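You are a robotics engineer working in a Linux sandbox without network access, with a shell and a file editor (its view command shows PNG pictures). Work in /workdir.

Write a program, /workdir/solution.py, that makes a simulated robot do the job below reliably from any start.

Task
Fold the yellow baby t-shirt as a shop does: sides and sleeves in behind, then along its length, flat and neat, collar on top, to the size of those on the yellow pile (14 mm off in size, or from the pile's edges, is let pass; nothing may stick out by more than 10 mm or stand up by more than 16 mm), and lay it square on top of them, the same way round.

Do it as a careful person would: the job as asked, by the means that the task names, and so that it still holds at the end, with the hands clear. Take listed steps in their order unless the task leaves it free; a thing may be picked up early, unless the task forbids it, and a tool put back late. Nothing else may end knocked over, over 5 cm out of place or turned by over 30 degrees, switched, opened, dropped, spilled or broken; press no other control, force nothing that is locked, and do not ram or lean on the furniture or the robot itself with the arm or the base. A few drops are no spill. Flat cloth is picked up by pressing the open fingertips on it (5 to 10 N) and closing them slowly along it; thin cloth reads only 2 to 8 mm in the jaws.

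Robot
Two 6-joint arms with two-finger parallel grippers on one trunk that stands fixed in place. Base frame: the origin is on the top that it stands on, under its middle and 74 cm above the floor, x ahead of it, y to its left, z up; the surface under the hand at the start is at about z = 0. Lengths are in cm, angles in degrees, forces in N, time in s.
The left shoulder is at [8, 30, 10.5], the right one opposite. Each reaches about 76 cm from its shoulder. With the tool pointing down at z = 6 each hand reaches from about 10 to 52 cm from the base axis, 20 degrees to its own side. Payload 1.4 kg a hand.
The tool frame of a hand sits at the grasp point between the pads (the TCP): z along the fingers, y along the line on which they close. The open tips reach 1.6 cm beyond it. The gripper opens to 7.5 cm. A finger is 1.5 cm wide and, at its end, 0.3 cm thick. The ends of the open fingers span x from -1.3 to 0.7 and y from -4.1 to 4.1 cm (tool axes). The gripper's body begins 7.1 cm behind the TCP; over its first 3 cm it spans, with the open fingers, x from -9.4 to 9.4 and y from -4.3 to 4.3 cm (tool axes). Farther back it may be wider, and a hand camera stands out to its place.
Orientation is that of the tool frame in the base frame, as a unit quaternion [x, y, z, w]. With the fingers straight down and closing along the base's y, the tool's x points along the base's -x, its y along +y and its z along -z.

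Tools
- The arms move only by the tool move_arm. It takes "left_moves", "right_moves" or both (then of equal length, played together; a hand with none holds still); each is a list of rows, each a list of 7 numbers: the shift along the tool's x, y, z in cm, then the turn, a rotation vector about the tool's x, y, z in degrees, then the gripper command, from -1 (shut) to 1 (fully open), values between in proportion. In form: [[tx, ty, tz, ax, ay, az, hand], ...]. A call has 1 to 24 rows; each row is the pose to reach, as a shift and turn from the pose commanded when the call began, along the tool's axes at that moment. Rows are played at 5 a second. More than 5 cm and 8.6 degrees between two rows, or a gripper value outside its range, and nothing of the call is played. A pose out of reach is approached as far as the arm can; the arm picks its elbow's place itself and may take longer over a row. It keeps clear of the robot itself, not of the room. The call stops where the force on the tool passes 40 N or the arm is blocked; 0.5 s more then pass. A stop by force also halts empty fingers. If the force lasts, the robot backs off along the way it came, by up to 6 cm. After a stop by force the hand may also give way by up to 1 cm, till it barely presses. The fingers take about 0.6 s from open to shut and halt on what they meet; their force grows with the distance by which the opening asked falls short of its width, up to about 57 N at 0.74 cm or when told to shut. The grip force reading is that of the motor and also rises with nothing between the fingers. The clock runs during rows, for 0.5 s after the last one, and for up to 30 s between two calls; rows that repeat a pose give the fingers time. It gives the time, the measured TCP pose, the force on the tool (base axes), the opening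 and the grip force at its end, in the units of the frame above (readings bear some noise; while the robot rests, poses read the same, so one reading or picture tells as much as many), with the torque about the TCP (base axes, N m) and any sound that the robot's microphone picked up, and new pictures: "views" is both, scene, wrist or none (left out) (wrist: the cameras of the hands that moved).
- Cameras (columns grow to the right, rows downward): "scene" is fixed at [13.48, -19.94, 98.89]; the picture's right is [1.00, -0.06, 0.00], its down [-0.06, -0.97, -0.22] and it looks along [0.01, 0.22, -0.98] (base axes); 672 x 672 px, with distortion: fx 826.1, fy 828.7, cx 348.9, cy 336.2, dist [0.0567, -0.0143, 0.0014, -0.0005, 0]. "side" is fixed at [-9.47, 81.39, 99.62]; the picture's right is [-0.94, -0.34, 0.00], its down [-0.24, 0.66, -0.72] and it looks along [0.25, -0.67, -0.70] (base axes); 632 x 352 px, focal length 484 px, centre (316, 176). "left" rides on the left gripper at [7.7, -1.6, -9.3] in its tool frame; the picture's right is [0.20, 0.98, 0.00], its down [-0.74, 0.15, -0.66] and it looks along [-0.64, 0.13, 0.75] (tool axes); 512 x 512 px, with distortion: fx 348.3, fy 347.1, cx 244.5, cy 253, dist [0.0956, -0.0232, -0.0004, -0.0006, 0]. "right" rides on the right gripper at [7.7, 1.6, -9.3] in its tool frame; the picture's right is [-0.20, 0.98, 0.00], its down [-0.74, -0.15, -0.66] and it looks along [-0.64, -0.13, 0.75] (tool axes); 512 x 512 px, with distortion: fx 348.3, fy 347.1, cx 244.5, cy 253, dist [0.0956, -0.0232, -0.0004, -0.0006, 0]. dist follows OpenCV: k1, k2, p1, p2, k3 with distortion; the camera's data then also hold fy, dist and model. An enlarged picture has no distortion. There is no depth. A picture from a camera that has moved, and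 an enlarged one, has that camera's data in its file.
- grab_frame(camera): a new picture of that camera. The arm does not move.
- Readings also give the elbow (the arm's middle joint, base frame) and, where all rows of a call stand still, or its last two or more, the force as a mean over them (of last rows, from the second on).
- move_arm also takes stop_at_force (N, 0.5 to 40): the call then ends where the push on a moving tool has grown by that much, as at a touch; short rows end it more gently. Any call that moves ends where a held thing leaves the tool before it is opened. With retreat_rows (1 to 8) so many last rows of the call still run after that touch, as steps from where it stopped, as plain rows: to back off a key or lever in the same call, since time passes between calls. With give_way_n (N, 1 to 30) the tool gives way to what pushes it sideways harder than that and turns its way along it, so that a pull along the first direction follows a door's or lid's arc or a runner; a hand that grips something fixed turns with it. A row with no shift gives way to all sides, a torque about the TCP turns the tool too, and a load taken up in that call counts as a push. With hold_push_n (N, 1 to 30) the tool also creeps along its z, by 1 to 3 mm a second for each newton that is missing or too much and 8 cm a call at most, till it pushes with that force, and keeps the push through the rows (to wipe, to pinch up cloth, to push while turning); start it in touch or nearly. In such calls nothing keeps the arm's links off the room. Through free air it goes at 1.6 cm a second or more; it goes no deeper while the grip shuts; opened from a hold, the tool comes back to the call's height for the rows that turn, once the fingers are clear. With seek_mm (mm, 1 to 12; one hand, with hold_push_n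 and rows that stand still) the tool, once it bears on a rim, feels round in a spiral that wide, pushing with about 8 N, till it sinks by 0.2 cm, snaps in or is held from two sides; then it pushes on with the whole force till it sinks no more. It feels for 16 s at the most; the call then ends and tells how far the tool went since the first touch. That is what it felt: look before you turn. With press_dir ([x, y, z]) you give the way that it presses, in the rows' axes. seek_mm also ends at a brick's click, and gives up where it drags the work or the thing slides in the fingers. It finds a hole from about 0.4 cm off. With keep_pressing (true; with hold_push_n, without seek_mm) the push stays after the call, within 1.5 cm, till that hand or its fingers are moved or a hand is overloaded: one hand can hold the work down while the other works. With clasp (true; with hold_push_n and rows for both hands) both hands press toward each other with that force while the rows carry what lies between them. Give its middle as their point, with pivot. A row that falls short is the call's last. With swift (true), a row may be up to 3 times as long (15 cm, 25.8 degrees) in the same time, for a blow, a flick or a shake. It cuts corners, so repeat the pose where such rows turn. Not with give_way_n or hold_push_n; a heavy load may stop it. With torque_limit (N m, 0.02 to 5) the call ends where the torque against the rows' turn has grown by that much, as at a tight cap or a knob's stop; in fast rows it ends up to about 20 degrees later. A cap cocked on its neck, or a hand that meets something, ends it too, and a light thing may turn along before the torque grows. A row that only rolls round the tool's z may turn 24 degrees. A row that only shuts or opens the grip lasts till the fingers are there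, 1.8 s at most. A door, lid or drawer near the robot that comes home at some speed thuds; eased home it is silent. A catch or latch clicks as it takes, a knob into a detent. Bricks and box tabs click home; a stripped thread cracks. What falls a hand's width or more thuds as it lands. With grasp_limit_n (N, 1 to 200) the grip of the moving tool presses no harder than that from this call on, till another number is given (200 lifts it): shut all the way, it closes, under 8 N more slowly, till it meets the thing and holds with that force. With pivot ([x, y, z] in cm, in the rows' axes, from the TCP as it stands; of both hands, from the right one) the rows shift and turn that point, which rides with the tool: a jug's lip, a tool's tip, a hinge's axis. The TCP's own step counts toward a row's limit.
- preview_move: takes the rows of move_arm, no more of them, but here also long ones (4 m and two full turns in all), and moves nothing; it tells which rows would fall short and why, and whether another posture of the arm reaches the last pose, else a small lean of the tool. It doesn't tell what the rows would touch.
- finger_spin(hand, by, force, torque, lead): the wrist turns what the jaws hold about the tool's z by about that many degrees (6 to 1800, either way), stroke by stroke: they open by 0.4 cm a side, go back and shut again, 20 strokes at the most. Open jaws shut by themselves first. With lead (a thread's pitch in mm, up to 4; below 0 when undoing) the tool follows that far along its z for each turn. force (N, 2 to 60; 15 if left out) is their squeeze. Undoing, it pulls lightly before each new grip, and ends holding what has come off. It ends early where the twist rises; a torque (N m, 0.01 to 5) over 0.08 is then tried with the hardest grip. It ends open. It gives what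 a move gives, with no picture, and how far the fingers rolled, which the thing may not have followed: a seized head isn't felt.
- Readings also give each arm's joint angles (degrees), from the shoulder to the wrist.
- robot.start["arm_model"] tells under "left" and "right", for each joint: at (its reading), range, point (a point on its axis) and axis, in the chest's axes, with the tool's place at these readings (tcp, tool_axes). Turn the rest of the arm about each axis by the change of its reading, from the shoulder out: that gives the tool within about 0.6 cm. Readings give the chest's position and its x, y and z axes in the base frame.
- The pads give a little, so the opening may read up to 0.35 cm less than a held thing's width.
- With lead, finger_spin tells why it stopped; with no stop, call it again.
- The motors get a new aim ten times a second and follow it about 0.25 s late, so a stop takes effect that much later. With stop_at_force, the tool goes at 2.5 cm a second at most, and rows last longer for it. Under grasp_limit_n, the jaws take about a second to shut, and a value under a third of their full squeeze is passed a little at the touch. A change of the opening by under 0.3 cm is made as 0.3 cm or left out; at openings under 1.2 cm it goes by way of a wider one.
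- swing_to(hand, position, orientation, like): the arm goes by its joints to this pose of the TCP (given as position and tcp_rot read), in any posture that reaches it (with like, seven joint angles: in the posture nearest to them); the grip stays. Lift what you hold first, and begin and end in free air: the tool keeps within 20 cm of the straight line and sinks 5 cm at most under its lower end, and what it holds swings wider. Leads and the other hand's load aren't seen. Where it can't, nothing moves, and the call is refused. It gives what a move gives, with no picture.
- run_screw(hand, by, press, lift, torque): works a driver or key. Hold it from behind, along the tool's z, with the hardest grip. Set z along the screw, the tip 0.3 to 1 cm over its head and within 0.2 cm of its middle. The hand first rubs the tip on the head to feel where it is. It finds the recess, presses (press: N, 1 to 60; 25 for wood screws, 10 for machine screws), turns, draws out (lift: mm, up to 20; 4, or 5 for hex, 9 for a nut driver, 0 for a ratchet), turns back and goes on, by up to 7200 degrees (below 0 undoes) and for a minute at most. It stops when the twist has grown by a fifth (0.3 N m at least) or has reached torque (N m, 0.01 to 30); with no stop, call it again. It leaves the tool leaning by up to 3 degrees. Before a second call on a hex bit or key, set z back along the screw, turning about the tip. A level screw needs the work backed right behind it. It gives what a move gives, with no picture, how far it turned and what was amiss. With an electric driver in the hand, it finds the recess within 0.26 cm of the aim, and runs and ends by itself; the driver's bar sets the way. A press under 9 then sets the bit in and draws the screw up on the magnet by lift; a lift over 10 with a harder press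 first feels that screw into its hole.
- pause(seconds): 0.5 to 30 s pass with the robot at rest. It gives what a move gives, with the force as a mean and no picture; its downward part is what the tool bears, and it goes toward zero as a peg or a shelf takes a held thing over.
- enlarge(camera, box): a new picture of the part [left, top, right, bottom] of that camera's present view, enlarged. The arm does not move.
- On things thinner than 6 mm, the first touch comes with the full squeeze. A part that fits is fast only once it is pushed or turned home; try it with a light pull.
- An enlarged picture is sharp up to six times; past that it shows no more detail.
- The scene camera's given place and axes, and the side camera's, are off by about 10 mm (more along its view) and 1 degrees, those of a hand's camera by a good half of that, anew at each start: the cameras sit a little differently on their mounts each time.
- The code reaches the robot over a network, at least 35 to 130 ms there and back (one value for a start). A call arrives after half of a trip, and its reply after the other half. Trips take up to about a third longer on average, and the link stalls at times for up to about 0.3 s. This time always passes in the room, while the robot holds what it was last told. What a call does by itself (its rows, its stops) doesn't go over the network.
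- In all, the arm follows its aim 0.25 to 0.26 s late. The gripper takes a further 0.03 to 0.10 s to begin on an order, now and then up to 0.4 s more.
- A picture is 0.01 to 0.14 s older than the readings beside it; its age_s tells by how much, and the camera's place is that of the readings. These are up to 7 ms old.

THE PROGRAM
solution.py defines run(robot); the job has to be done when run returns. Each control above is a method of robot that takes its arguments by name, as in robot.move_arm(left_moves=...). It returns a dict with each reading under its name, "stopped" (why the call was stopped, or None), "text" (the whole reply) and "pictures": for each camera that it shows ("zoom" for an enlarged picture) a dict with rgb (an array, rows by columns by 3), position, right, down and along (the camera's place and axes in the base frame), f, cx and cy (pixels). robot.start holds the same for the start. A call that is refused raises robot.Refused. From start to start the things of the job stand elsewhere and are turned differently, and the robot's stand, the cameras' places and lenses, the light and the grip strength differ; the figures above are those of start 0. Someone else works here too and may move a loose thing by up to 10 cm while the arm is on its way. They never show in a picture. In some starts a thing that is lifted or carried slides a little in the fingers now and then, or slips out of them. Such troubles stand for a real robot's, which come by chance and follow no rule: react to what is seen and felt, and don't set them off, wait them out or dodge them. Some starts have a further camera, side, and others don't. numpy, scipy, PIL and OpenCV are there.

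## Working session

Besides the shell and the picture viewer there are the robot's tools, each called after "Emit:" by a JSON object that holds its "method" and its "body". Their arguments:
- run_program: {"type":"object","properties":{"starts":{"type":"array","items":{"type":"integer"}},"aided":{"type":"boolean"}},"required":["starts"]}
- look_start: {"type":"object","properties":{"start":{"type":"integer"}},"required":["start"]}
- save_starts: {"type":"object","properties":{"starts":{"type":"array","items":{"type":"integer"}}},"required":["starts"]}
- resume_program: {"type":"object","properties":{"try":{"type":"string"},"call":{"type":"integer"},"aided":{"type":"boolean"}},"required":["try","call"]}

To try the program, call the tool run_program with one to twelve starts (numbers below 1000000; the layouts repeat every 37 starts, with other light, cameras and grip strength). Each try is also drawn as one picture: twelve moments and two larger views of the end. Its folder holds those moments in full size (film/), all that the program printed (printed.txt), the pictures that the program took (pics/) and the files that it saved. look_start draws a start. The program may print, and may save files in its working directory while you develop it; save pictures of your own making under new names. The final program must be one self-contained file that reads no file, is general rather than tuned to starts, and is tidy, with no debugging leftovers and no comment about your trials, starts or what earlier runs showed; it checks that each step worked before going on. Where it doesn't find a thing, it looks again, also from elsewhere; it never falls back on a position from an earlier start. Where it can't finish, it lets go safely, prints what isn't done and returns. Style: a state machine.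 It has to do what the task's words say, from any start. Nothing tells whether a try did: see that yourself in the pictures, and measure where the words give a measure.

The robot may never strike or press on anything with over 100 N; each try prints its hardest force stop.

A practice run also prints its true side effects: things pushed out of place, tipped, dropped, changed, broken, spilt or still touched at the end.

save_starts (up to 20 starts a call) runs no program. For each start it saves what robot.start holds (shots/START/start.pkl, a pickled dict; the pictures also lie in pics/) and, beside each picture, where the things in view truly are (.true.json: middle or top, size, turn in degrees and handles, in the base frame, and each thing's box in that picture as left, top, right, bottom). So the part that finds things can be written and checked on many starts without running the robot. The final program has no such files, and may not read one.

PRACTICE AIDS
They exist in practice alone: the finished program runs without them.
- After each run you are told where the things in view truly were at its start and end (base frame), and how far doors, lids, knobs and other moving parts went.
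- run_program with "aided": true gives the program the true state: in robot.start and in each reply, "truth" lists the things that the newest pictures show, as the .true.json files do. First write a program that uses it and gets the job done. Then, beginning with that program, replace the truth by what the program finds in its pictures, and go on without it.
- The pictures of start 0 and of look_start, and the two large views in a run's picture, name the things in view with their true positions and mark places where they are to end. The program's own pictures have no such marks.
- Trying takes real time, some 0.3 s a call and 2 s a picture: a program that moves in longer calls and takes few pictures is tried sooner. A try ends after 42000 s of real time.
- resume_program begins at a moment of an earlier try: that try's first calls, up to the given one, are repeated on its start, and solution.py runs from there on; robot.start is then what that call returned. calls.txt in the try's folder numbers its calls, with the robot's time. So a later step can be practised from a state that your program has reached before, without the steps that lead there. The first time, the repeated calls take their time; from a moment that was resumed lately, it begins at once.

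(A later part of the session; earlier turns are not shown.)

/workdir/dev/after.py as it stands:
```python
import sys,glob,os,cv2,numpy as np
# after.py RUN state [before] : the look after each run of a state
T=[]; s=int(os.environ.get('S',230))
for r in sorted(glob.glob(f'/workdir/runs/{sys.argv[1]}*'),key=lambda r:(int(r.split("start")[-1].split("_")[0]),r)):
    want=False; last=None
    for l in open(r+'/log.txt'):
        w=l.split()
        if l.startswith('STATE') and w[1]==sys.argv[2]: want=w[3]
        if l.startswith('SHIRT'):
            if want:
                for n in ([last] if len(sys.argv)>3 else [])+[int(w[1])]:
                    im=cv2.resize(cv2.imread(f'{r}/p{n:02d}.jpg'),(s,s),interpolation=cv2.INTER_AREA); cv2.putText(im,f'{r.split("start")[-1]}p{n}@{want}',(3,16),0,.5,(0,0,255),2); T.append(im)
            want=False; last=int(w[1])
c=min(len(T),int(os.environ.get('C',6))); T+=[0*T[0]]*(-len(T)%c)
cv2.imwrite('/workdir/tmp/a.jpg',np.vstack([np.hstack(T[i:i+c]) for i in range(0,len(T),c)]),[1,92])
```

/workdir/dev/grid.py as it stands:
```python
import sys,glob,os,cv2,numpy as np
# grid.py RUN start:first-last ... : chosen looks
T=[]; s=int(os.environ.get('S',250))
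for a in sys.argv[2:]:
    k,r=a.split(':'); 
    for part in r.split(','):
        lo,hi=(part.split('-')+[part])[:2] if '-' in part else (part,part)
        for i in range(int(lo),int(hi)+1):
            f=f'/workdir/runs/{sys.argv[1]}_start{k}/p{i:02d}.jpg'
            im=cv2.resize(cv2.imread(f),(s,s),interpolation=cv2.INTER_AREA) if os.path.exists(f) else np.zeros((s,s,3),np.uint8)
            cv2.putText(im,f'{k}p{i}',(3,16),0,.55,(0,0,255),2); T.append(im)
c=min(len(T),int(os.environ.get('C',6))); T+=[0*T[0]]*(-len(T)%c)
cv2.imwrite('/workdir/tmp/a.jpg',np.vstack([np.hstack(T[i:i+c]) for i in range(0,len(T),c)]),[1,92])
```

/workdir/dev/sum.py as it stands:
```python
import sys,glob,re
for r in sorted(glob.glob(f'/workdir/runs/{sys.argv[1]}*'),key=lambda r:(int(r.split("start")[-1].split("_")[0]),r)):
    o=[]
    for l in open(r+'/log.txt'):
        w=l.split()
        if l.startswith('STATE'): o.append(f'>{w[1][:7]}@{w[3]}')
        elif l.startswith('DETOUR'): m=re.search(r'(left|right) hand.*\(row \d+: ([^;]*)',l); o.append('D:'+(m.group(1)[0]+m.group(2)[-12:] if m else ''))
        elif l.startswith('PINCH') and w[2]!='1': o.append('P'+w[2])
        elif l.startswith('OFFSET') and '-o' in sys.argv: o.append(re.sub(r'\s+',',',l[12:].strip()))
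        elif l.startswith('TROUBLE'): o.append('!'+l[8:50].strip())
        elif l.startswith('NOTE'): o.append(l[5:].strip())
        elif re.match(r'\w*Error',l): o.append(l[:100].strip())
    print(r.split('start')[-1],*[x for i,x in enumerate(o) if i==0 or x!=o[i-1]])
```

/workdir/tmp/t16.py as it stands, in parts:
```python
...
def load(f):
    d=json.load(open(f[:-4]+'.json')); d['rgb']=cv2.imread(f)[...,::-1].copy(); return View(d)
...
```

Emit:
{"method": "run_program", "body": {"starts": [28,23,17,20,26,27,33,31], "aided": true}}

```text
start 28: the program ran to its end; ended at 326 s after 137 calls; force stops 0; side effects: tee pile was pushed out of place; picture: runs/113_start28/film.png
truly, at the start (base frame, cm): yellow baby t-shirt middle [16.7, 2.3, 1.7], its own corners (two of the hem, then the upper outer ends) [[14.9, -1.6, 0.2], [18.4, 0.6, 0.2], [10.6, 10.4, 0.2], [24.3, 2.4, 1.2]], the middle of its top edge [17.8, -6.4, 0.3], 34% lying open; folded baby t-shirt middle [25.1, 26.4, 5.0], turned 75.0 degrees; folded baby t-shirt middle [25.2, 28.0, 3.0], turned 76.0 degrees; folded baby t-shirt middle [24.5, 27.5, 1.0], turned 74.0 degrees
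truly, at the end (base frame, cm): yellow baby t-shirt middle [33.6, -1.8, 1.3], its own corners (two of the hem, then the upper outer ends) [[40.7, -7.3, 1.5], [39.8, 4.0, 2.5], [37.4, -4.7, 1.6], [37.0, 0.3, 0.9]], the middle of its top edge [43.1, -1.4, 0.2], 30% lying open; folded baby t-shirt middle [24.8, 33.5, 5.0], turned 75.0 degrees; folded baby t-shirt middle [24.9, 35.0, 3.0], turned 76.0 degrees; folded baby t-shirt middle [24.2, 34.5, 1.0], turned 73.0 degrees
truly, parts that move: teal sample box inner wall turns from 90 (shut) to 0 (open) degrees: -0 at the start, -0 to -0 on the way, -0 at the end; teal sample box wall top turns from 90 (shut) to 0 (open) degrees: -0 at the start, -0 to -0 on the way, -0 at the end; teal sample box front wall turns from 90 (shut) to 0 (open) degrees: -0 at the start, -0 to -0 on the way, -0 at the end
TROUBLE fold_length a pose is out of reach
TROUBLE fold_length no clear path for the arms
TROUBLE fold_length no clear path for the arms

start 23: the program ran to its end; ended at 514 s after 198 calls; force stops 0; side effects: tee pile was pushed out of place; picture: runs/113_start23/film.png
truly, at the start (base frame, cm): yellow baby t-shirt middle [20.3, 1.3, 1.7], its own corners (two of the hem, then the upper outer ends) [[18.5, -2.6, 0.2], [22.0, -0.4, 0.2], [14.2, 9.4, 0.2], [27.9, 1.4, 1.2]], the middle of its top edge [21.4, -7.4, 0.3], 34% lying open; folded baby t-shirt middle [24.9, 32.3, 5.0], turned 100.0 degrees; folded baby t-shirt middle [24.5, 32.4, 3.0], turned 101.0 degrees; folded baby t-shirt middle [24.1, 31.7, 1.0], turned 99.0 degrees
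truly, at the end (base frame, cm): yellow baby t-shirt middle [24.9, 39.7, 2.9], its own corners (two of the hem, then the upper outer ends) [[16.3, 36.1, 5.5], [18.7, 36.1, 0.3], [21.9, 44.0, 1.2], [22.2, 40.3, 1.5]], the middle of its top edge [17.8, 43.9, 1.7], 21% lying open; folded baby t-shirt middle [23.6, 32.1, 4.5], turned 88.0 degrees; folded baby t-shirt middle [23.3, 28.8, 2.5], turned 89.0 degrees; folded baby t-shirt middle [22.7, 20.7, 1.0], turned 88.0 degrees
truly, parts that move: teal sample box inner wall turns from 90 (shut) to 0 (open) degrees: -0 at the start, -0 to -0 on the way, -0 at the end; teal sample box wall top turns from 90 (shut) to 0 (open) degrees: -0 at the start, -0 to -0 on the way, -0 at the end; teal sample box front wall turns from 90 (shut) to 0 (open) degrees: -0 at the start, -0 to -0 on the way, -0 at the end; teal sample box right front ear turns from 90 (shut) to 0 (open) degrees: -0 at the start, -0 to -0 on the way, -0 at the end
TROUBLE put_back the pile is not found

start 17: the program ran to its end; ended at 589 s after 220 calls; force stops 0; side effects: tee pile was pushed out of place; picture: runs/113_start17/film.png
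truly, at the start (base frame, cm): yellow baby t-shirt middle [17.0, -0.8, 1.7], its own corners (two of the hem, then the upper outer ends) [[19.2, 3.0, 0.2], [15.5, 1.0, 0.2], [22.5, -9.3, 0.2], [9.5, -0.3, 1.2]], the middle of its top edge [16.7, 8.0, 0.3], 35% lying open; folded baby t-shirt middle [31.4, -22.9, 5.0], turned -54.0 degrees; folded baby t-shirt middle [31.8, -23.6, 3.0], turned -53.0 degrees; folded baby t-shirt middle [31.9, -22.8, 1.0], turned -56.0 degrees; camomile sample pack middle [24.5, 54.5, 1.2], turned -88.0 degrees
truly, at the end (base frame, cm): yellow baby t-shirt middle [28.6, 1.0, 0.6], its own corners (two of the hem, then the upper outer ends) [[32.8, 4.0, 0.2], [21.5, 20.8, 0.7], [45.6, 10.9, 0.6], [19.3, -18.5, 1.3]], the middle of its top edge [38.5, -9.6, 0.2], 75% lying open; folded baby t-shirt middle [30.9, -35.8, 5.0], turned -54.0 degrees; folded baby t-shirt middle [31.4, -36.4, 3.0], turned -53.0 degrees; folded baby t-shirt middle [31.5, -35.5, 1.0], turned -56.0 degrees; camomile sample pack middle [24.5, 54.5, 1.2], turned -88.0 degrees
truly, parts that move: teal sample box inner wall turns from 90 (shut) to 0 (open) degrees: -0 at the start, -0 to -0 on the way, -0 at the end; teal sample box front wall turns from 90 (shut) to 0 (open) degrees: -0 at the start, -0 to -0 on the way, -0 at the end; teal sample box right front ear turns from 90 (shut) to 0 (open) degrees: -0 at the start, -0 to -0 on the way, -0 at the end; teal sample box right side turns from 90 (shut) to 0 (open) degrees: 0 at the start, 0 to 0 on the way, 0 at the end; teal sample box left front ear turns from 90 (shut) to 0 (open) degrees: -0 at the start, -0 to -0 on the way, -0 at the end; teal sample box left side turns from 90 (shut) to 0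 (open) degrees: 0 at the start, 0 to 0 on the way, 0 at the end; teal sample box wall top turns from 90 (shut) to 0 (open) degrees: -0 at the start, -0 to -0 on the way, -0 at the end

start 20: the program ran to its end; ended at 649 s after 225 calls; force stops 0; side effects: tee pile was pushed out of place; picture: runs/113_start20/film.png
truly, at the start (base frame, cm): yellow baby t-shirt middle [20.2, 13.7, 1.7], its own corners (two of the hem, then the upper outer ends) [[20.9, 18.0, 0.2], [18.2, 14.9, 0.2], [28.3, 7.6, 0.2], [13.0, 11.5, 1.2]], the middle of its top edge [16.8, 21.8, 0.3], 35% lying open; folded baby t-shirt middle [23.5, -17.6, 5.0], turned -109.0 degrees; folded baby t-shirt middle [23.4, -19.2, 3.0], turned -108.0 degrees; folded baby t-shirt middle [24.1, -18.7, 1.0], turned -111.0 degrees
truly, at the end (base frame, cm): yellow baby t-shirt middle [37.2, 0.1, 7.6], its own corners (two of the hem, then the upper outer ends) [[44.6, 5.8, 6.5], [45.4, -3.8, 7.4], [37.6, 3.3, 7.4], [39.9, -3.0, 6.7]], the middle of its top edge [43.2, 1.3, 7.4], 27% lying open; folded baby t-shirt middle [37.7, 0.6, 5.0], turned -85.0 degrees; folded baby t-shirt middle [38.1, 0.2, 3.0], turned -83.0 degrees; folded baby t-shirt middle [38.5, 0.7, 1.0], turned -86.0 degrees
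truly, parts that move: teal sample box inner wall turns from 90 (shut) to 0 (open) degrees: -0 at the start, -0 to -0 on the way, -0 at the end; teal sample box front wall turns from 90 (shut) to 0 (open) degrees: -0 at the start, -0 to -0 on the way, -0 at the end; teal sample box left front ear turns from 90 (shut) to 0 (open) degrees: -0 at the start, -0 to -0 on the way, -0 at the end; teal sample box wall top turns from 90 (shut) to 0 (open) degrees: -0 at the start, -0 to -0 on the way, -0 at the end; teal sample box right front ear turns from 90 (shut) to 0 (open) degrees: -0 at the start, -0 to -0 on the way, -0 at the end

start 26: the program ran to its end; ended at 615 s after 220 calls; force stops 0; side effects: tee pile was pushed out of place; picture: runs/113_start26/film.png
truly, at the start (base frame, cm): yellow baby t-shirt middle [17.4, -3.2, 1.7], its own corners (two of the hem, then the upper outer ends) [[19.2, 0.7, 0.2], [15.7, -1.6, 0.2], [23.7, -11.2, 0.2], [9.8, -3.4, 1.2]], the middle of its top edge [16.2, 5.4, 0.3], 34% lying open; folded baby t-shirt middle [27.4, -26.9, 5.0], turned -111.0 degrees; folded baby t-shirt middle [27.3, -28.5, 3.0], turned -110.0 degrees; folded baby t-shirt middle [28.0, -28.0, 1.0], turned -112.0 degrees
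truly, at the end (base frame, cm): yellow baby t-shirt middle [24.0, -1.5, 1.1], its own corners (two of the hem, then the upper outer ends) [[33.7, 5.6, 0.5], [22.0, 18.6, 1.0], [31.0, -5.7, 1.1], [22.2, -18.9, 1.3]], the middle of its top edge [26.9, -12.8, 0.2], 37% lying open; folded baby t-shirt middle [27.1, -33.7, 5.0], turned -110.0 degrees; folded baby t-shirt middle [26.9, -35.3, 3.0], turned -109.0 degrees; folded baby t-shirt middle [27.6, -34.7, 1.0], turned -112.0 degrees
truly, parts that move: teal sample box inner wall turns from 90 (shut) to 0 (open) degrees: -0 at the start, -0 to -0 on the way, -0 at the end; teal sample box front wall turns from 90 (shut) to 0 (open) degrees: -0 at the start, -0 to -0 on the way, -0 at the end; teal sample box right front ear turns from 90 (shut) to 0 (open) degrees: -0 at the start, -0 to -0 on the way, -0 at the end; teal sample box right side turns from 90 (shut) to 0 (open) degrees: 0 at the start, 0 to 0 on the way, 0 at the end; teal sample box left front ear turns from 90 (shut) to 0 (open) degrees: -0 at the start, -0 to -0 on the way, -0 at the end; teal sample box left side turns from 90 (shut) to 0 (open) degrees: 0 at the start, 0 to 0 on the way, 0 at the end

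start 27: the program ran to its end; ended at 372 s after 156 calls; force stops 1, the hardest at 42 N; side effects: tee pile was pushed out of place; baby tee is still touched; picture: runs/113_start27/film.png
truly, at the start (base frame, cm): yellow baby t-shirt middle [17.8, 2.9, 1.7], its own corners (two of the hem, then the upper outer ends) [[21.2, 5.6, 0.2], [17.1, 5.1, 0.2], [19.8, -7.1, 0.2], [11.0, 6.1, 1.2]], the middle of its top edge [20.7, 11.2, 0.3], 35% lying open; folded baby t-shirt middle [31.0, -23.9, 5.0], turned -124.0 degrees; folded baby t-shirt middle [30.6, -24.7, 3.0], turned -123.0 degrees; folded baby t-shirt middle [31.4, -24.3, 1.0], turned -125.0 degrees
truly, at the end (base frame, cm): yellow baby t-shirt middle [41.0, -0.5, 10.9], its own corners (two of the hem, then the upper outer ends) [[45.7, -11.4, 6.3], [45.8, 8.1, 6.3], [41.1, 0.5, 7.6], [42.3, 1.1, 3.1]], the middle of its top edge [38.2, 1.7, 0.8], 16% lying open; folded baby t-shirt middle [30.5, -35.1, 5.0], turned -118.0 degrees; folded baby t-shirt middle [30.2, -36.2, 3.0], turned -117.0 degrees; folded baby t-shirt middle [30.9, -35.7, 1.0], turned -120.0 degrees
truly, parts that move: teal sample box inner wall turns from 90 (shut) to 0 (open) degrees: -0 at the start, -0 to -0 on the way, -0 at the end; teal sample box front wall turns from 90 (shut) to 0 (open) degrees: -0 at the start, -0 to -0 on the way, -0 at the end
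TROUBLE fold_length a pose is out of reach
TROUBLE fold_length no clear path for the arms
TROUBLE fold_length a pose is out of reach

start 33: the program ran to its end; ended at 583 s after 210 calls; force stops 1, the hardest at 40 N; side effects: none; picture: runs/113_start33/film.png
truly, at the start (base frame, cm): yellow baby t-shirt middle [19.8, -1.3, 1.7], its own corners (two of the hem, then the upper outer ends) [[22.7, 1.9, 0.2], [18.7, 0.8, 0.2], [23.5, -10.8, 0.2], [12.5, 0.7, 1.2]], the middle of its top edge [21.2, 7.3, 0.3], 34% lying open; folded baby t-shirt middle [30.9, -31.1, 5.0], turned -118.0 degrees; folded baby t-shirt middle [30.6, -32.2, 3.0], turned -117.0 degrees; folded baby t-shirt middle [31.4, -31.8, 1.0], turned -120.0 degrees
truly, at the end (base frame, cm): yellow baby t-shirt middle [31.3, -31.1, 7.1], its own corners (two of the hem, then the upper outer ends) [[41.9, -28.1, 6.5], [37.3, -38.0, 6.7], [33.0, -28.3, 6.9], [31.8, -35.2, 6.5]], the middle of its top edge [37.1, -35.9, 6.9], 30% lying open; folded baby t-shirt middle [32.1, -29.9, 5.0], turned -114.0 degrees; folded baby t-shirt middle [31.6, -31.3, 3.0], turned -112.0 degrees; folded baby t-shirt middle [32.3, -30.8, 1.0], turned -114.0 degrees
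TROUBLE fetch_pile stopped in row 24 (left hand): the force on the tool passed its limit at 40 N (t

start 31: the program ran to its end; ended at 352 s after 142 calls; force stops 0; side effects: tee pile was pushed out of place; picture: runs/113_start31/film.png
truly, at the start (base frame, cm): yellow baby t-shirt middle [21.0, 4.8, 1.7], its own corners (two of the hem, then the upper outer ends) [[22.4, 8.9, 0.2], [19.2, 6.3, 0.2], [27.9, -2.6, 0.2], [13.5, 4.0, 1.2]], the middle of its top edge [19.0, 13.4, 0.3], 35% lying open; folded baby t-shirt middle [30.5, -24.1, 5.0], turned -99.0 degrees; folded baby t-shirt middle [30.5, -25.4, 3.0], turned -98.0 degrees; folded baby t-shirt middle [31.1, -25.1, 1.0], turned -101.0 degrees; camomile sample pack middle [24.5, 54.5, 1.2], turned -88.0 degrees; rose sample pack middle [15.0, 54.5, 1.2], turned -95.0 degrees
truly, at the end (base frame, cm): yellow baby t-shirt middle [28.7, 2.8, 0.7], its own corners (two of the hem, then the upper outer ends) [[14.4, 3.5, 1.7], [12.0, 12.0, 0.8], [37.8, 1.0, 0.7], [38.1, 6.1, 1.9]], the middle of its top edge [44.3, 2.7, 0.2], 55% lying open; folded baby t-shirt middle [29.5, -32.0, 5.0], turned -88.0 degrees; folded baby t-shirt middle [29.9, -32.5, 3.0], turned -87.0 degrees; folded baby t-shirt middle [30.3, -32.0, 1.0], turned -90.0 degrees; rose sample pack middle [15.0, 54.5, 1.2], turned -95.0 degrees
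truly, parts that move: teal sample box inner wall turns from 90 (shut) to 0 (open) degrees: -0 at the start, -0 to -0 on the way, -0 at the end; teal sample box front wall turns from 90 (shut) to 0 (open) degrees: -0 at the start, -0 to -0 on the way, -0 at the end; teal sample box right front ear turns from 90 (shut) to 0 (open) degrees: -0 at the start, -0 to -0 on the way, -0 at the end; teal sample box right side turns from 90 (shut) to 0 (open) degrees: 0 at the start, 0 to 0 on the way, 0 at the end; teal sample box wall top turns from 90 (shut) to 0 (open) degrees: -0 at the start, -0 to -0 on the way, -0 at the end
TROUBLE fold_length no clear path for the arms
TROUBLE fold_length no clear path for the arms
TROUBLE fold_length no clear path for the arms
```

```bash
cd /workdir; python3 dev/sum.py 113 | sed 's/cal \([lr]\) \[[^]]*\]/cal\1/g; s/corners \[[^]]*\] pile \[[^]]*\] [0-9.-]*//g'
```

```text
17 >learn_a@0 call 12 12 calr 12 12 >survey@52 >survey@58 >look_ov@60 >spread@61 >look_ov@63 >spread@65 >look_ov@73 rect 1.0 [0.5 0.6] >turn_ov@76 >look_ov@85 flat 0.6 [19.3 16.5] 858 rect 0.71 [ 2.6 -0.2] >spread@88 >look_ov@96 rect 1.0 [0.2 0.1] >turn_ov@98 >look_ov@107 flat 1.0 [16.9 17.9] 869 rect 0.74 [0.3 4.3] >spread@109 >look_ov@117 flat 0.0 [20.  20.5] 712 rect 0.7 [1.4 3.3] >spread@119 >look_ov@127 flat 0.0 [20.1 21.1] 755 rect 0.67 [1.6 3.2] >spread@129 >look_ov@137 flat 0.0 [20.2 20.7] 720 rect 0.71 [1.2 3.6] >spread@139 >look_ov@147 flat 0.0 [20.1 20.4] 757 rect 0.7 [0.9 4.2] >spread@149 >look_ov@157 flat 0.0 [20.2 20.8] 736 rect 0.72 [1.1 3.8] >spread@159 >look_ov@167 flat 0.0 [20.3 20.4] 716 rect 0.71 [1.1 3.7] >spread@169 >look_ov@177 flat 0.0 [20.2 20.9] 719 rect 0.6 [3.8 0.1] >spread@179 >look_ov@187 flat 0.0 [20.2 20. ] 712 rect 0.72 [1.2 3.5] >spread@189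 >look_ov@197 rect 0.93 [ 0. 18.] >spread@199 >look_ov@207 flat 0.0 [ 1.6 24.6] 714 rect 0.95 [24.5  0.1] >spread@209 >look_ov@217 flat 0.0 [ 1.1 25.1] 711 rect 0.72 [1.3 3.5]
20 >learn_a@0 call 11 12 calr 12 12 >survey@52 >survey@58 >look_ov@60 >spread@61 >look_ov@63 >spread@65 >look_ov@73 rect 0.99 [0.1 0.4] >turn_ov@75 >look_ov@84 flat 0.9 [16.7 20.2] 896 rect 0.68 [0.4 2.2] >spread@86 >look_ov@94 rect 1.0 [0.2 0.2] >turn_ov@96 >look_ov@106 flat 0.8 [17.8 17.5] 860 rect 0.78 [0.7 3.1] >spread@108 >look_ov@116 rect 1.0 [-0.   0.8] >turn_ov@118 >look_ov@127 flat 0.6 [16.6 18.3] 844 rect 0.71 [0.1 2.3] >spread@129 >look_ov@137 rect 1.0 [0.2 0.2] >turn_ov@139 >look_ov@148 flat 1.0 [18.9 20.2] 918 >fold_si@150 >check_s@157 l [7.4 7.8 7.7 7.7 7.6] >fold_si@159 >check_s@166 l [7.5 7.8 7.8 8.  7.9] r [7.6 7.7 7.7 8.  8. ] >press_s@168 >fold_le@172 P2 >press@184 K [17.7 17.3] 0 >turn_pa@190 K [18.4 17.8] 2 >turn_pa@194 K [18.5 18. ] 91 >turn_pa@198 K [18.2 18.1] 178 >fetch_p@200 >fetch_p@205 >fetch_p@210 >stack@211 K [18.2 18. ] 178 V [ 0.7 -0.5] -1.7 P2
23 >learn_a@0 call 12 12 calr 11 12 >survey@52 >look_ov@55 >spread@56 >look_ov@58 >spread@60 >look_ov@68 rect 0.99 [-0.2  1.1] >turn_ov@70 >look_ov@79 flat 0.8 [18.4 20.1] 906 >fold_si@81 >check_s@88 l [6.5 6.9 8.  8.5 8.4] >fold_si@90 >check_s@97 l [6.7 6.9 7.8 8.2 8.2] r [6.8 7.  7.1 7.6 7.6] >press_s@99 >fold_le@103 P2 >press@115 K [15.8 17.6] -4 >turn_pa@121 K [16.8 17.7] -4 >turn_pa@125 K [16.8 17.6] 0 >fetch_p@127 >fetch_p@132 >stack@133 K [16.8 17.7] -5 V [0.3 0.1] 4.6 P2 >smooth@146 laid top 10.7 mid [ 0.1 -0.9] neck [-0.6  7.1]  >square_@165 square top 9.2 mid [-0.2 -0.7] neck [-0.3  7.8]  Q [-9.6 -8.5] [8.3 9.3] >put_bac@168 >put_bac@177 !the pile is not found >put_bac@196
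26 >learn_a@0 call 7 8 calr 11 11 >survey@48 >survey@53 >look_ov@55 >spread@56 >look_ov@58 >spread@60 >look_ov@68 rect 1.0 [0.6 0.5] >turn_ov@71 >look_ov@81 flat 0.6 [19.1 17.6] 884 rect 0.74 [ 3.5 -0.1] >spread@84 >look_ov@92 rect 1.0 [0.5 0.3] >turn_ov@95 >look_ov@105 flat 0.3 [17.5 18.7] 924 rect 0.72 [4.2 0.1] >spread@108 >look_ov@116 rect 1.0 [0.1 0.2] >turn_ov@119 >look_ov@129 >spread@132 >look_ov@134 >spread@137 D:rhe other arm >look_ov@147 rect 0.65 [5.1 0.9] >spread@151 >look_ov@153 rect 0.88 [-0.   0.7] >spread@155 >look_ov@163 rect 0.66 [4.5 0.3] >spread@165 >look_ov@173 rect 0.65 [4.5 0.2] >spread@176 >look_ov@184 rect 0.63 [3.5 0.2] >spread@187 >look_ov@196 >spread@198 >look_ov@207 >spread@209 >look_ov@217
27 >learn_a@0 call 11 12 calr 12 12 >survey@52 >survey@57 >look_ov@59 >spread@60 >look_ov@62 >spread@64 >look_ov@72 rect 0.84 [2.2 2. ] >spread@74 >look_ov@82 rect 0.94 [2.  0.5] >spread@84 >look_ov@92 rect 1.0 [0.1 0.1] >turn_ov@94 >look_ov@103 flat 1.0 [18.4 19.8] 916 >fold_si@105 >check_s@112 l [8.5 8.1 8.2 8.6 8.3] >fold_si@114 >check_s@121 l [13.6 13.7 14.4 14.7 14.4] r [0.2 0.  0.  0.1 0.2] >press_s@123 >fold_le@127 P2 D:lhe shoulder) !a pose is out of reach >fold_le@141 !no clear path for the arms >fold_le@145 P2 D:lhe shoulder) !a pose is out of reach
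28 >learn_a@0 call 11 12 calr 11 12 >survey@52 >survey@57 >look_ov@59 >spread@60 >look_ov@62 >spread@64 >look_ov@72 rect 0.84 [2.1 1.3] >spread@74 >look_ov@82 rect 1.0 [0.8 0.5] >turn_ov@84 >look_ov@93 flat 1.0 [19.5 19.1] 895 >fold_si@95 >check_s@102 r [8.1 8.  8.3 8.8 8.8] >fold_si@104 >check_s@111 r [7.3 7.3 7.7 8.3 8.3] l [7.  7.5 7.5 7.9 7.9] >press_s@113 >fold_le@117 P2 D:lhe shoulder) !a pose is out of reach >fold_le@131 !no clear path for the arms >fold_le@135 !no clear path for the arms
31 >learn_a@0 call 9 12 calr 9 12 >survey@52 >survey@60 >look_ov@65 >spread@66 >look_ov@68 >spread@70 >look_ov@78 rect 0.97 [0.6 1.6] >spread@81 >look_ov@89 rect 0.97 [1.5 0.3] >spread@92 >look_ov@100 rect 1.0 [0.3 0.1] >turn_ov@102 >look_ov@111 flat 1.0 [19.2 19.8] 912 >fold_si@113 >check_s@120 l [11.   9.5  8.3  8.7  9.2] >fold_si@122 >check_s@129 l [9.4 8.  7.4 8.1 8.7] r [7.7 7.6 7.7 7.6 7.8] >press_s@131 >fold_le@135 !no clear path for the arms >fold_le@138 !no clear path for the arms >fold_le@140 !no clear path for the arms
33 >learn_a@0 call 12 12 calr 10 12 >survey@52 >survey@57 >look_ov@59 >spread@60 >look_ov@62 >spread@64 >look_ov@72 rect 0.99 [0.1 0.9] >turn_ov@75 >look_ov@85 flat 0.9 [20.4 20.5] 962 >fold_si@88 >check_s@95 l [7.5 7.7 7.8 8.1 8.2] >fold_si@97 >check_s@104 r [7.8 7.4 7.3 7.7 7.9] l [7.4 7.6 7.5 7.6 7.7] >press_s@106 >fold_le@110 P2 >press@122 K [17.6 17.5] -2 >turn_pa@128 K [18.3 18. ] -2 >turn_pa@132 K [18.4 17.9] -92 >turn_pa@136 K [18.3 18.1] -184 >fetch_p@138 >fetch_p@143 !stopped in row 24 (left hand): the force o >fetch_p@146 >fetch_p@153 >fetch_p@159 >fetch_p@165 >stack@166 K [18.6 18. ] -180 V [ 0.5 -0.2] -5.1 P2 >smooth@179 laid top 12.6 mid [-0.  -0.8] neck [-2.2  5. ]  >square_@197 square top 9.1 mid [-0.  -0.6] neck [-1.6  6.5]  Q [-9.1 -7.9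] [8.7 9. ] >put_bac@200 >put_bac@204 >put_bac@208
```

```bash
cd /workdir && S=220 C=7 python3 dev/after.py 113 turn_over
```

```text
(no output)
```

View /workdir/tmp/a.jpg

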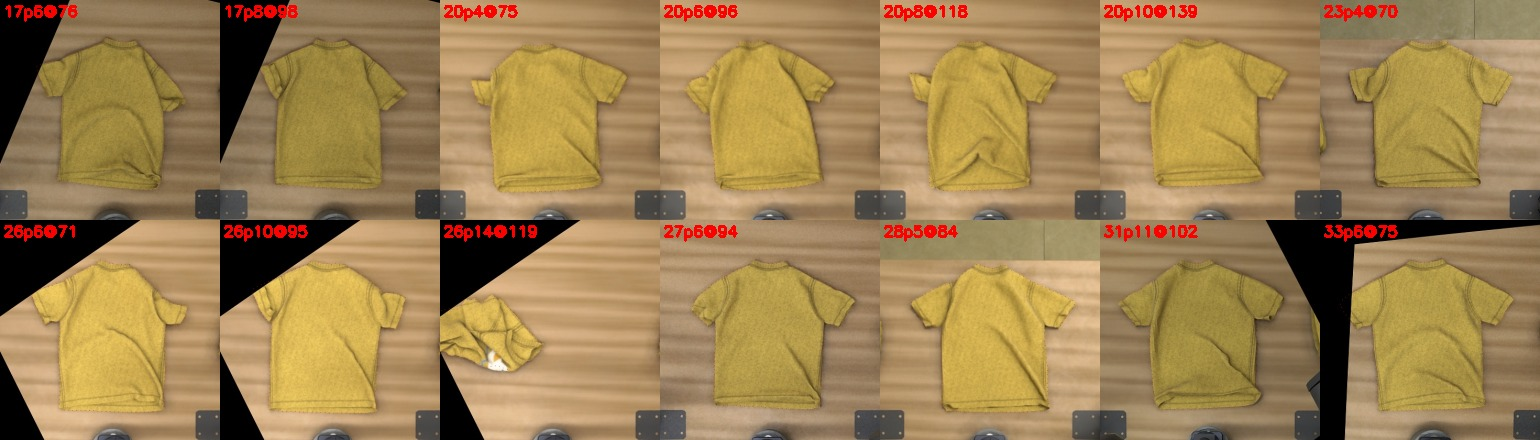

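```bash
cd /workdir && for k in 20 23 33 27 28 31; do echo $k $(grep -E "^(STATE|SHIRT)" runs/113_start$k/log.txt | awk '/STATE/{s=$2} /SHIRT/{printf "%s:%s ", substr(s,1,7),$2}') $(ls runs/113_start$k/p*.jpg | wc -l); done
```

```text
20 look_ov:1 look_ov:2 look_ov:3 look_ov:4 look_ov:5 look_ov:6 look_ov:7 look_ov:8 look_ov:9 look_ov:10 check_s:11 check_s:12 fold_le:13 press:14 turn_pa:15 turn_pa:16 turn_pa:17 stack:18 19
23 look_ov:1 look_ov:2 look_ov:3 look_ov:4 check_s:5 check_s:6 fold_le:7 press:8 turn_pa:9 turn_pa:10 stack:11 33
33 look_ov:1 look_ov:2 look_ov:4 look_ov:6 check_s:7 check_s:8 fold_le:9 press:10 turn_pa:11 turn_pa:12 turn_pa:13 stack:15 20
27 look_ov:1 look_ov:2 look_ov:3 look_ov:4 look_ov:5 look_ov:6 check_s:7 check_s:8 fold_le:9 fold_le:10 fold_le:11 11
28 look_ov:1 look_ov:2 look_ov:3 look_ov:4 look_ov:5 check_s:6 check_s:7 fold_le:8 fold_le:9 fold_le:10 10
31 look_ov:4 look_ov:5 look_ov:7 look_ov:9 look_ov:10 look_ov:11 check_s:12 check_s:13 fold_le:14 fold_le:15 fold_le:16 16
```

```bash
cd /workdir && S=260 C=6 python3 dev/grid.py 113 20:11-15,18 23:5-9,14 33:7-11,18 27:7-8 28:7,9 31:12,14
```

```text
(no output)
```

View /workdir/tmp/a.jpg

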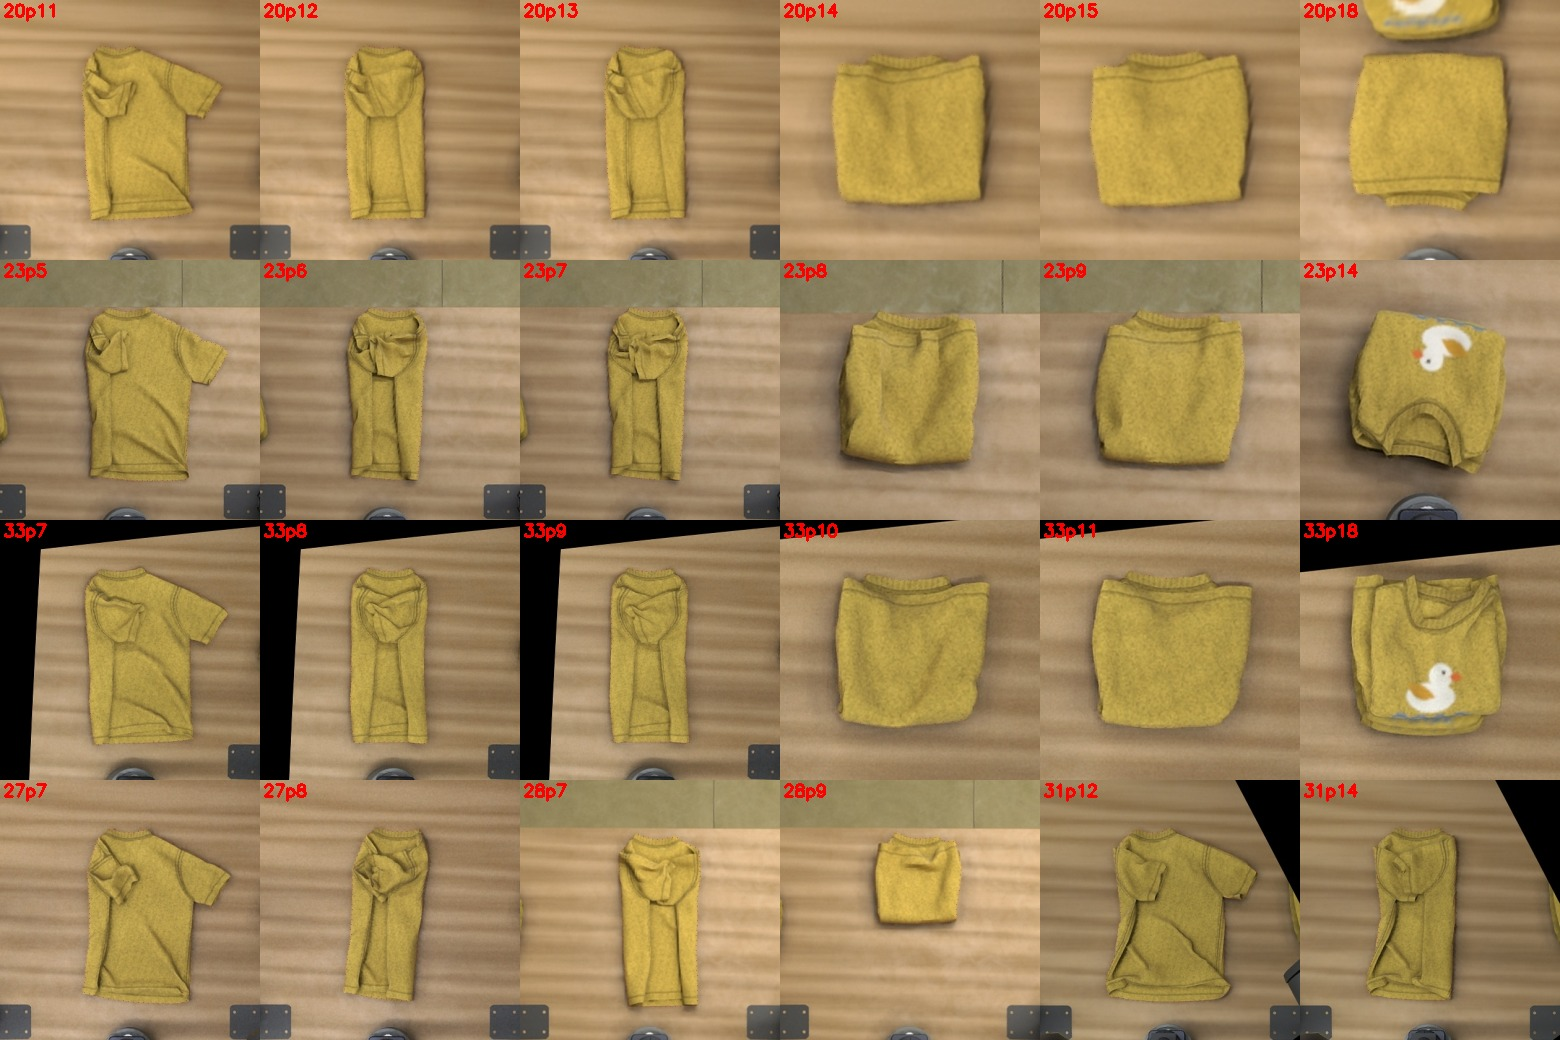

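```bash
cd /workdir && python3 - <<'EOF'
import pickle,sys,glob
sys.path[:0]=['src','dev']
from j import *
d=pickle.load(open('runs/113_start33/put_back_200.pkl','rb')); t=d['truth']; t=t['things'] if isinstance(t,dict) else t
for x in t: print(x)
EOF
ls runs/113_start33/film runs/113_start33/pics | tail -32 | tr '\n' ' '; grep -E "NOTE (laid|square)|PINCH" runs/113_start{20,23,33}/log.txt | cut -c10-230 | tail -32
```

```text
{'name': 'yellow baby t-shirt', 'centre': [37.0, -0.3, 7.1], 'corners': [[29.8, 6.5, 7.5], [30.7, -8.2, 7.2], [46.1, -8.0, 6.5], [45.6, 8.3, 6.1]], 'top_z': 9.1, 'own_corners': [[45.4, 5.2, 6.5], [45.0, -4.8, 6.8], [37.4, 4.1, 7.2], [39.0, -4.6, 6.5]], 'lies_open': 0.29, 'neck': [44.1, -2.0, 7.1]}
{'name': 'folded baby t-shirt', 'centre': [37.3, 0.0, 5.0], 'size': [16.3, 17.8, 2.0], 'yaw': -92.0, 'tilt': 0, 'foot_top_z': [4.0, 6.0]}
{'name': 'folded baby t-shirt', 'centre': [37.1, -0.9, 3.0], 'size': [16.3, 17.8, 2.0], 'yaw': -90.0, 'tilt': 0, 'foot_top_z': [1.8, 4.2]}
{'name': 'folded baby t-shirt', 'centre': [37.6, -0.5, 1.0], 'size': [16.3, 17.8, 2.0], 'yaw': -93.0, 'tilt': 0, 'foot_top_z': [-0.2, 2.2]}
176_scene.json 176_scene.png 177_scene.json 177_scene.png 181_scene.json 181_scene.png 182_right.json 182_right.png 184_scene.json 184_scene.png 188_scene.json 188_scene.png 189_scene.json 189_scene.png 190_scene.json 190_scene.png 191_right.json 191_right.png 195_scene.json 195_scene.png 204_scene.json 204_scene.png 223_scene.json 223_scene.png 224_right.json 224_right.png 228_scene.json 228_scene.png 231_scene.json 231_scene.png 232_right.json 232_right.png start20/log.txt:PINCH calls 1 ('l', 0.25) ('r', 0.2)
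start20/log.txt:PINCH calls 1 ('l', 0.25) ('r', 0.17)
start20/log.txt:PINCH calls 1 ('l', 0.28) ('r', 0.25)
start20/log.txt:PINCH calls 1 ('l', 0.23) ('r', 0.17)
start20/log.txt:PINCH calls 1 ('l', 0.25) ('r', 0.28)
start20/log.txt:PINCH calls 1 ('l', 0.2) ('r', 0.17)
start20/log.txt:PINCH calls 1 ('l', 0.25) ('r', 0.28)
start20/log.txt:PINCH calls 1 ('l', 0.2) ('r', 0.15)
start20/log.txt:PINCH calls 1 ('l', 0.15)
start20/log.txt:PINCH calls 1 ('r', 0.2)
start20/log.txt:PINCH calls 2 ('l', 0.35) ('r', 0.55)
start20/log.txt:PINCH calls 2 ('l', 0.47) ('r', 0.5)
start23/log.txt:PINCH calls 1 ('l', 0.23) ('r', 0.25)
start23/log.txt:PINCH calls 1 ('l', 0.21) ('r', 0.21)
start23/log.txt:PINCH calls 1 ('l', 0.15)
start23/log.txt:PINCH calls 1 ('r', 0.19)
start23/log.txt:PINCH calls 2 ('l', 0.46) ('r', 0.53)
start23/log.txt:PINCH calls 2 ('l', 0.61) ('r', 0.65)
start23/log.txt:NOTE laid top 10.7 mid [ 0.1 -0.9] neck [-0.6  7.1] corners [(-6.8, -7.9, 7.7), (-7.2, 5.8, 6.8), (6.3, 8.4, 6.6), (8.3, -6.6, 7.1)] pile [ 1.75289925e+01 -5.24730576e-03] 173.8808332114533
start23/log.txt:NOTE square top 9.2 mid [-0.2 -0.7] neck [-0.3  7.8] corners [(-6.8, -8.5, 7.3), (-7.8, 6.7, 7.3), (6.6, 9.0, 5.8), (8.3, -6.8, 6.8)] pile [ 1.75289925e+01 -5.24730576e-03] 173.8808332114533
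start33/log.txt:PINCH calls 1 ('l', 0.18) ('r', 0.18)
start33/log.txt:PINCH calls 1 ('l', 0.18) ('r', 0.18)
start33/log.txt:PINCH calls 1 ('l', 0.18)
start33/log.txt:PINCH calls 1 ('r', 0.22)
start33/log.txt:PINCH calls 2 ('l', 0.33) ('r', 0.37)
start33/log.txt:PINCH calls 2 ('l', 0.52) ('r', 0.52)
start33/log.txt:NOTE laid top 12.6 mid [-0.  -0.8] neck [-2.2  5. ] corners [(6.8, -7.6, 7.9), (-8.1, -6.4, 6.9), (-7.4, 7.9, 6.3), (8.4, 7.2, 6.8)] pile [37.62930979 -0.30611156] -0.7089465125263202
start33/log.txt:NOTE square top 9.1 mid [-0.  -0.6] neck [-1.6  6.5] corners [(6.7, -7.9, 7.5), (-8.0, -6.8, 7.2), (-7.6, 8.6, 6.5), (8.7, 7.9, 6.1)] pile [37.62930979 -0.30611156] -0.7089465125263202
```

```bash
cd /workdir && S=400 C=4 python3 dev/grid.py 113 33:16-19 23:12-15
```

```text
(no output)
```

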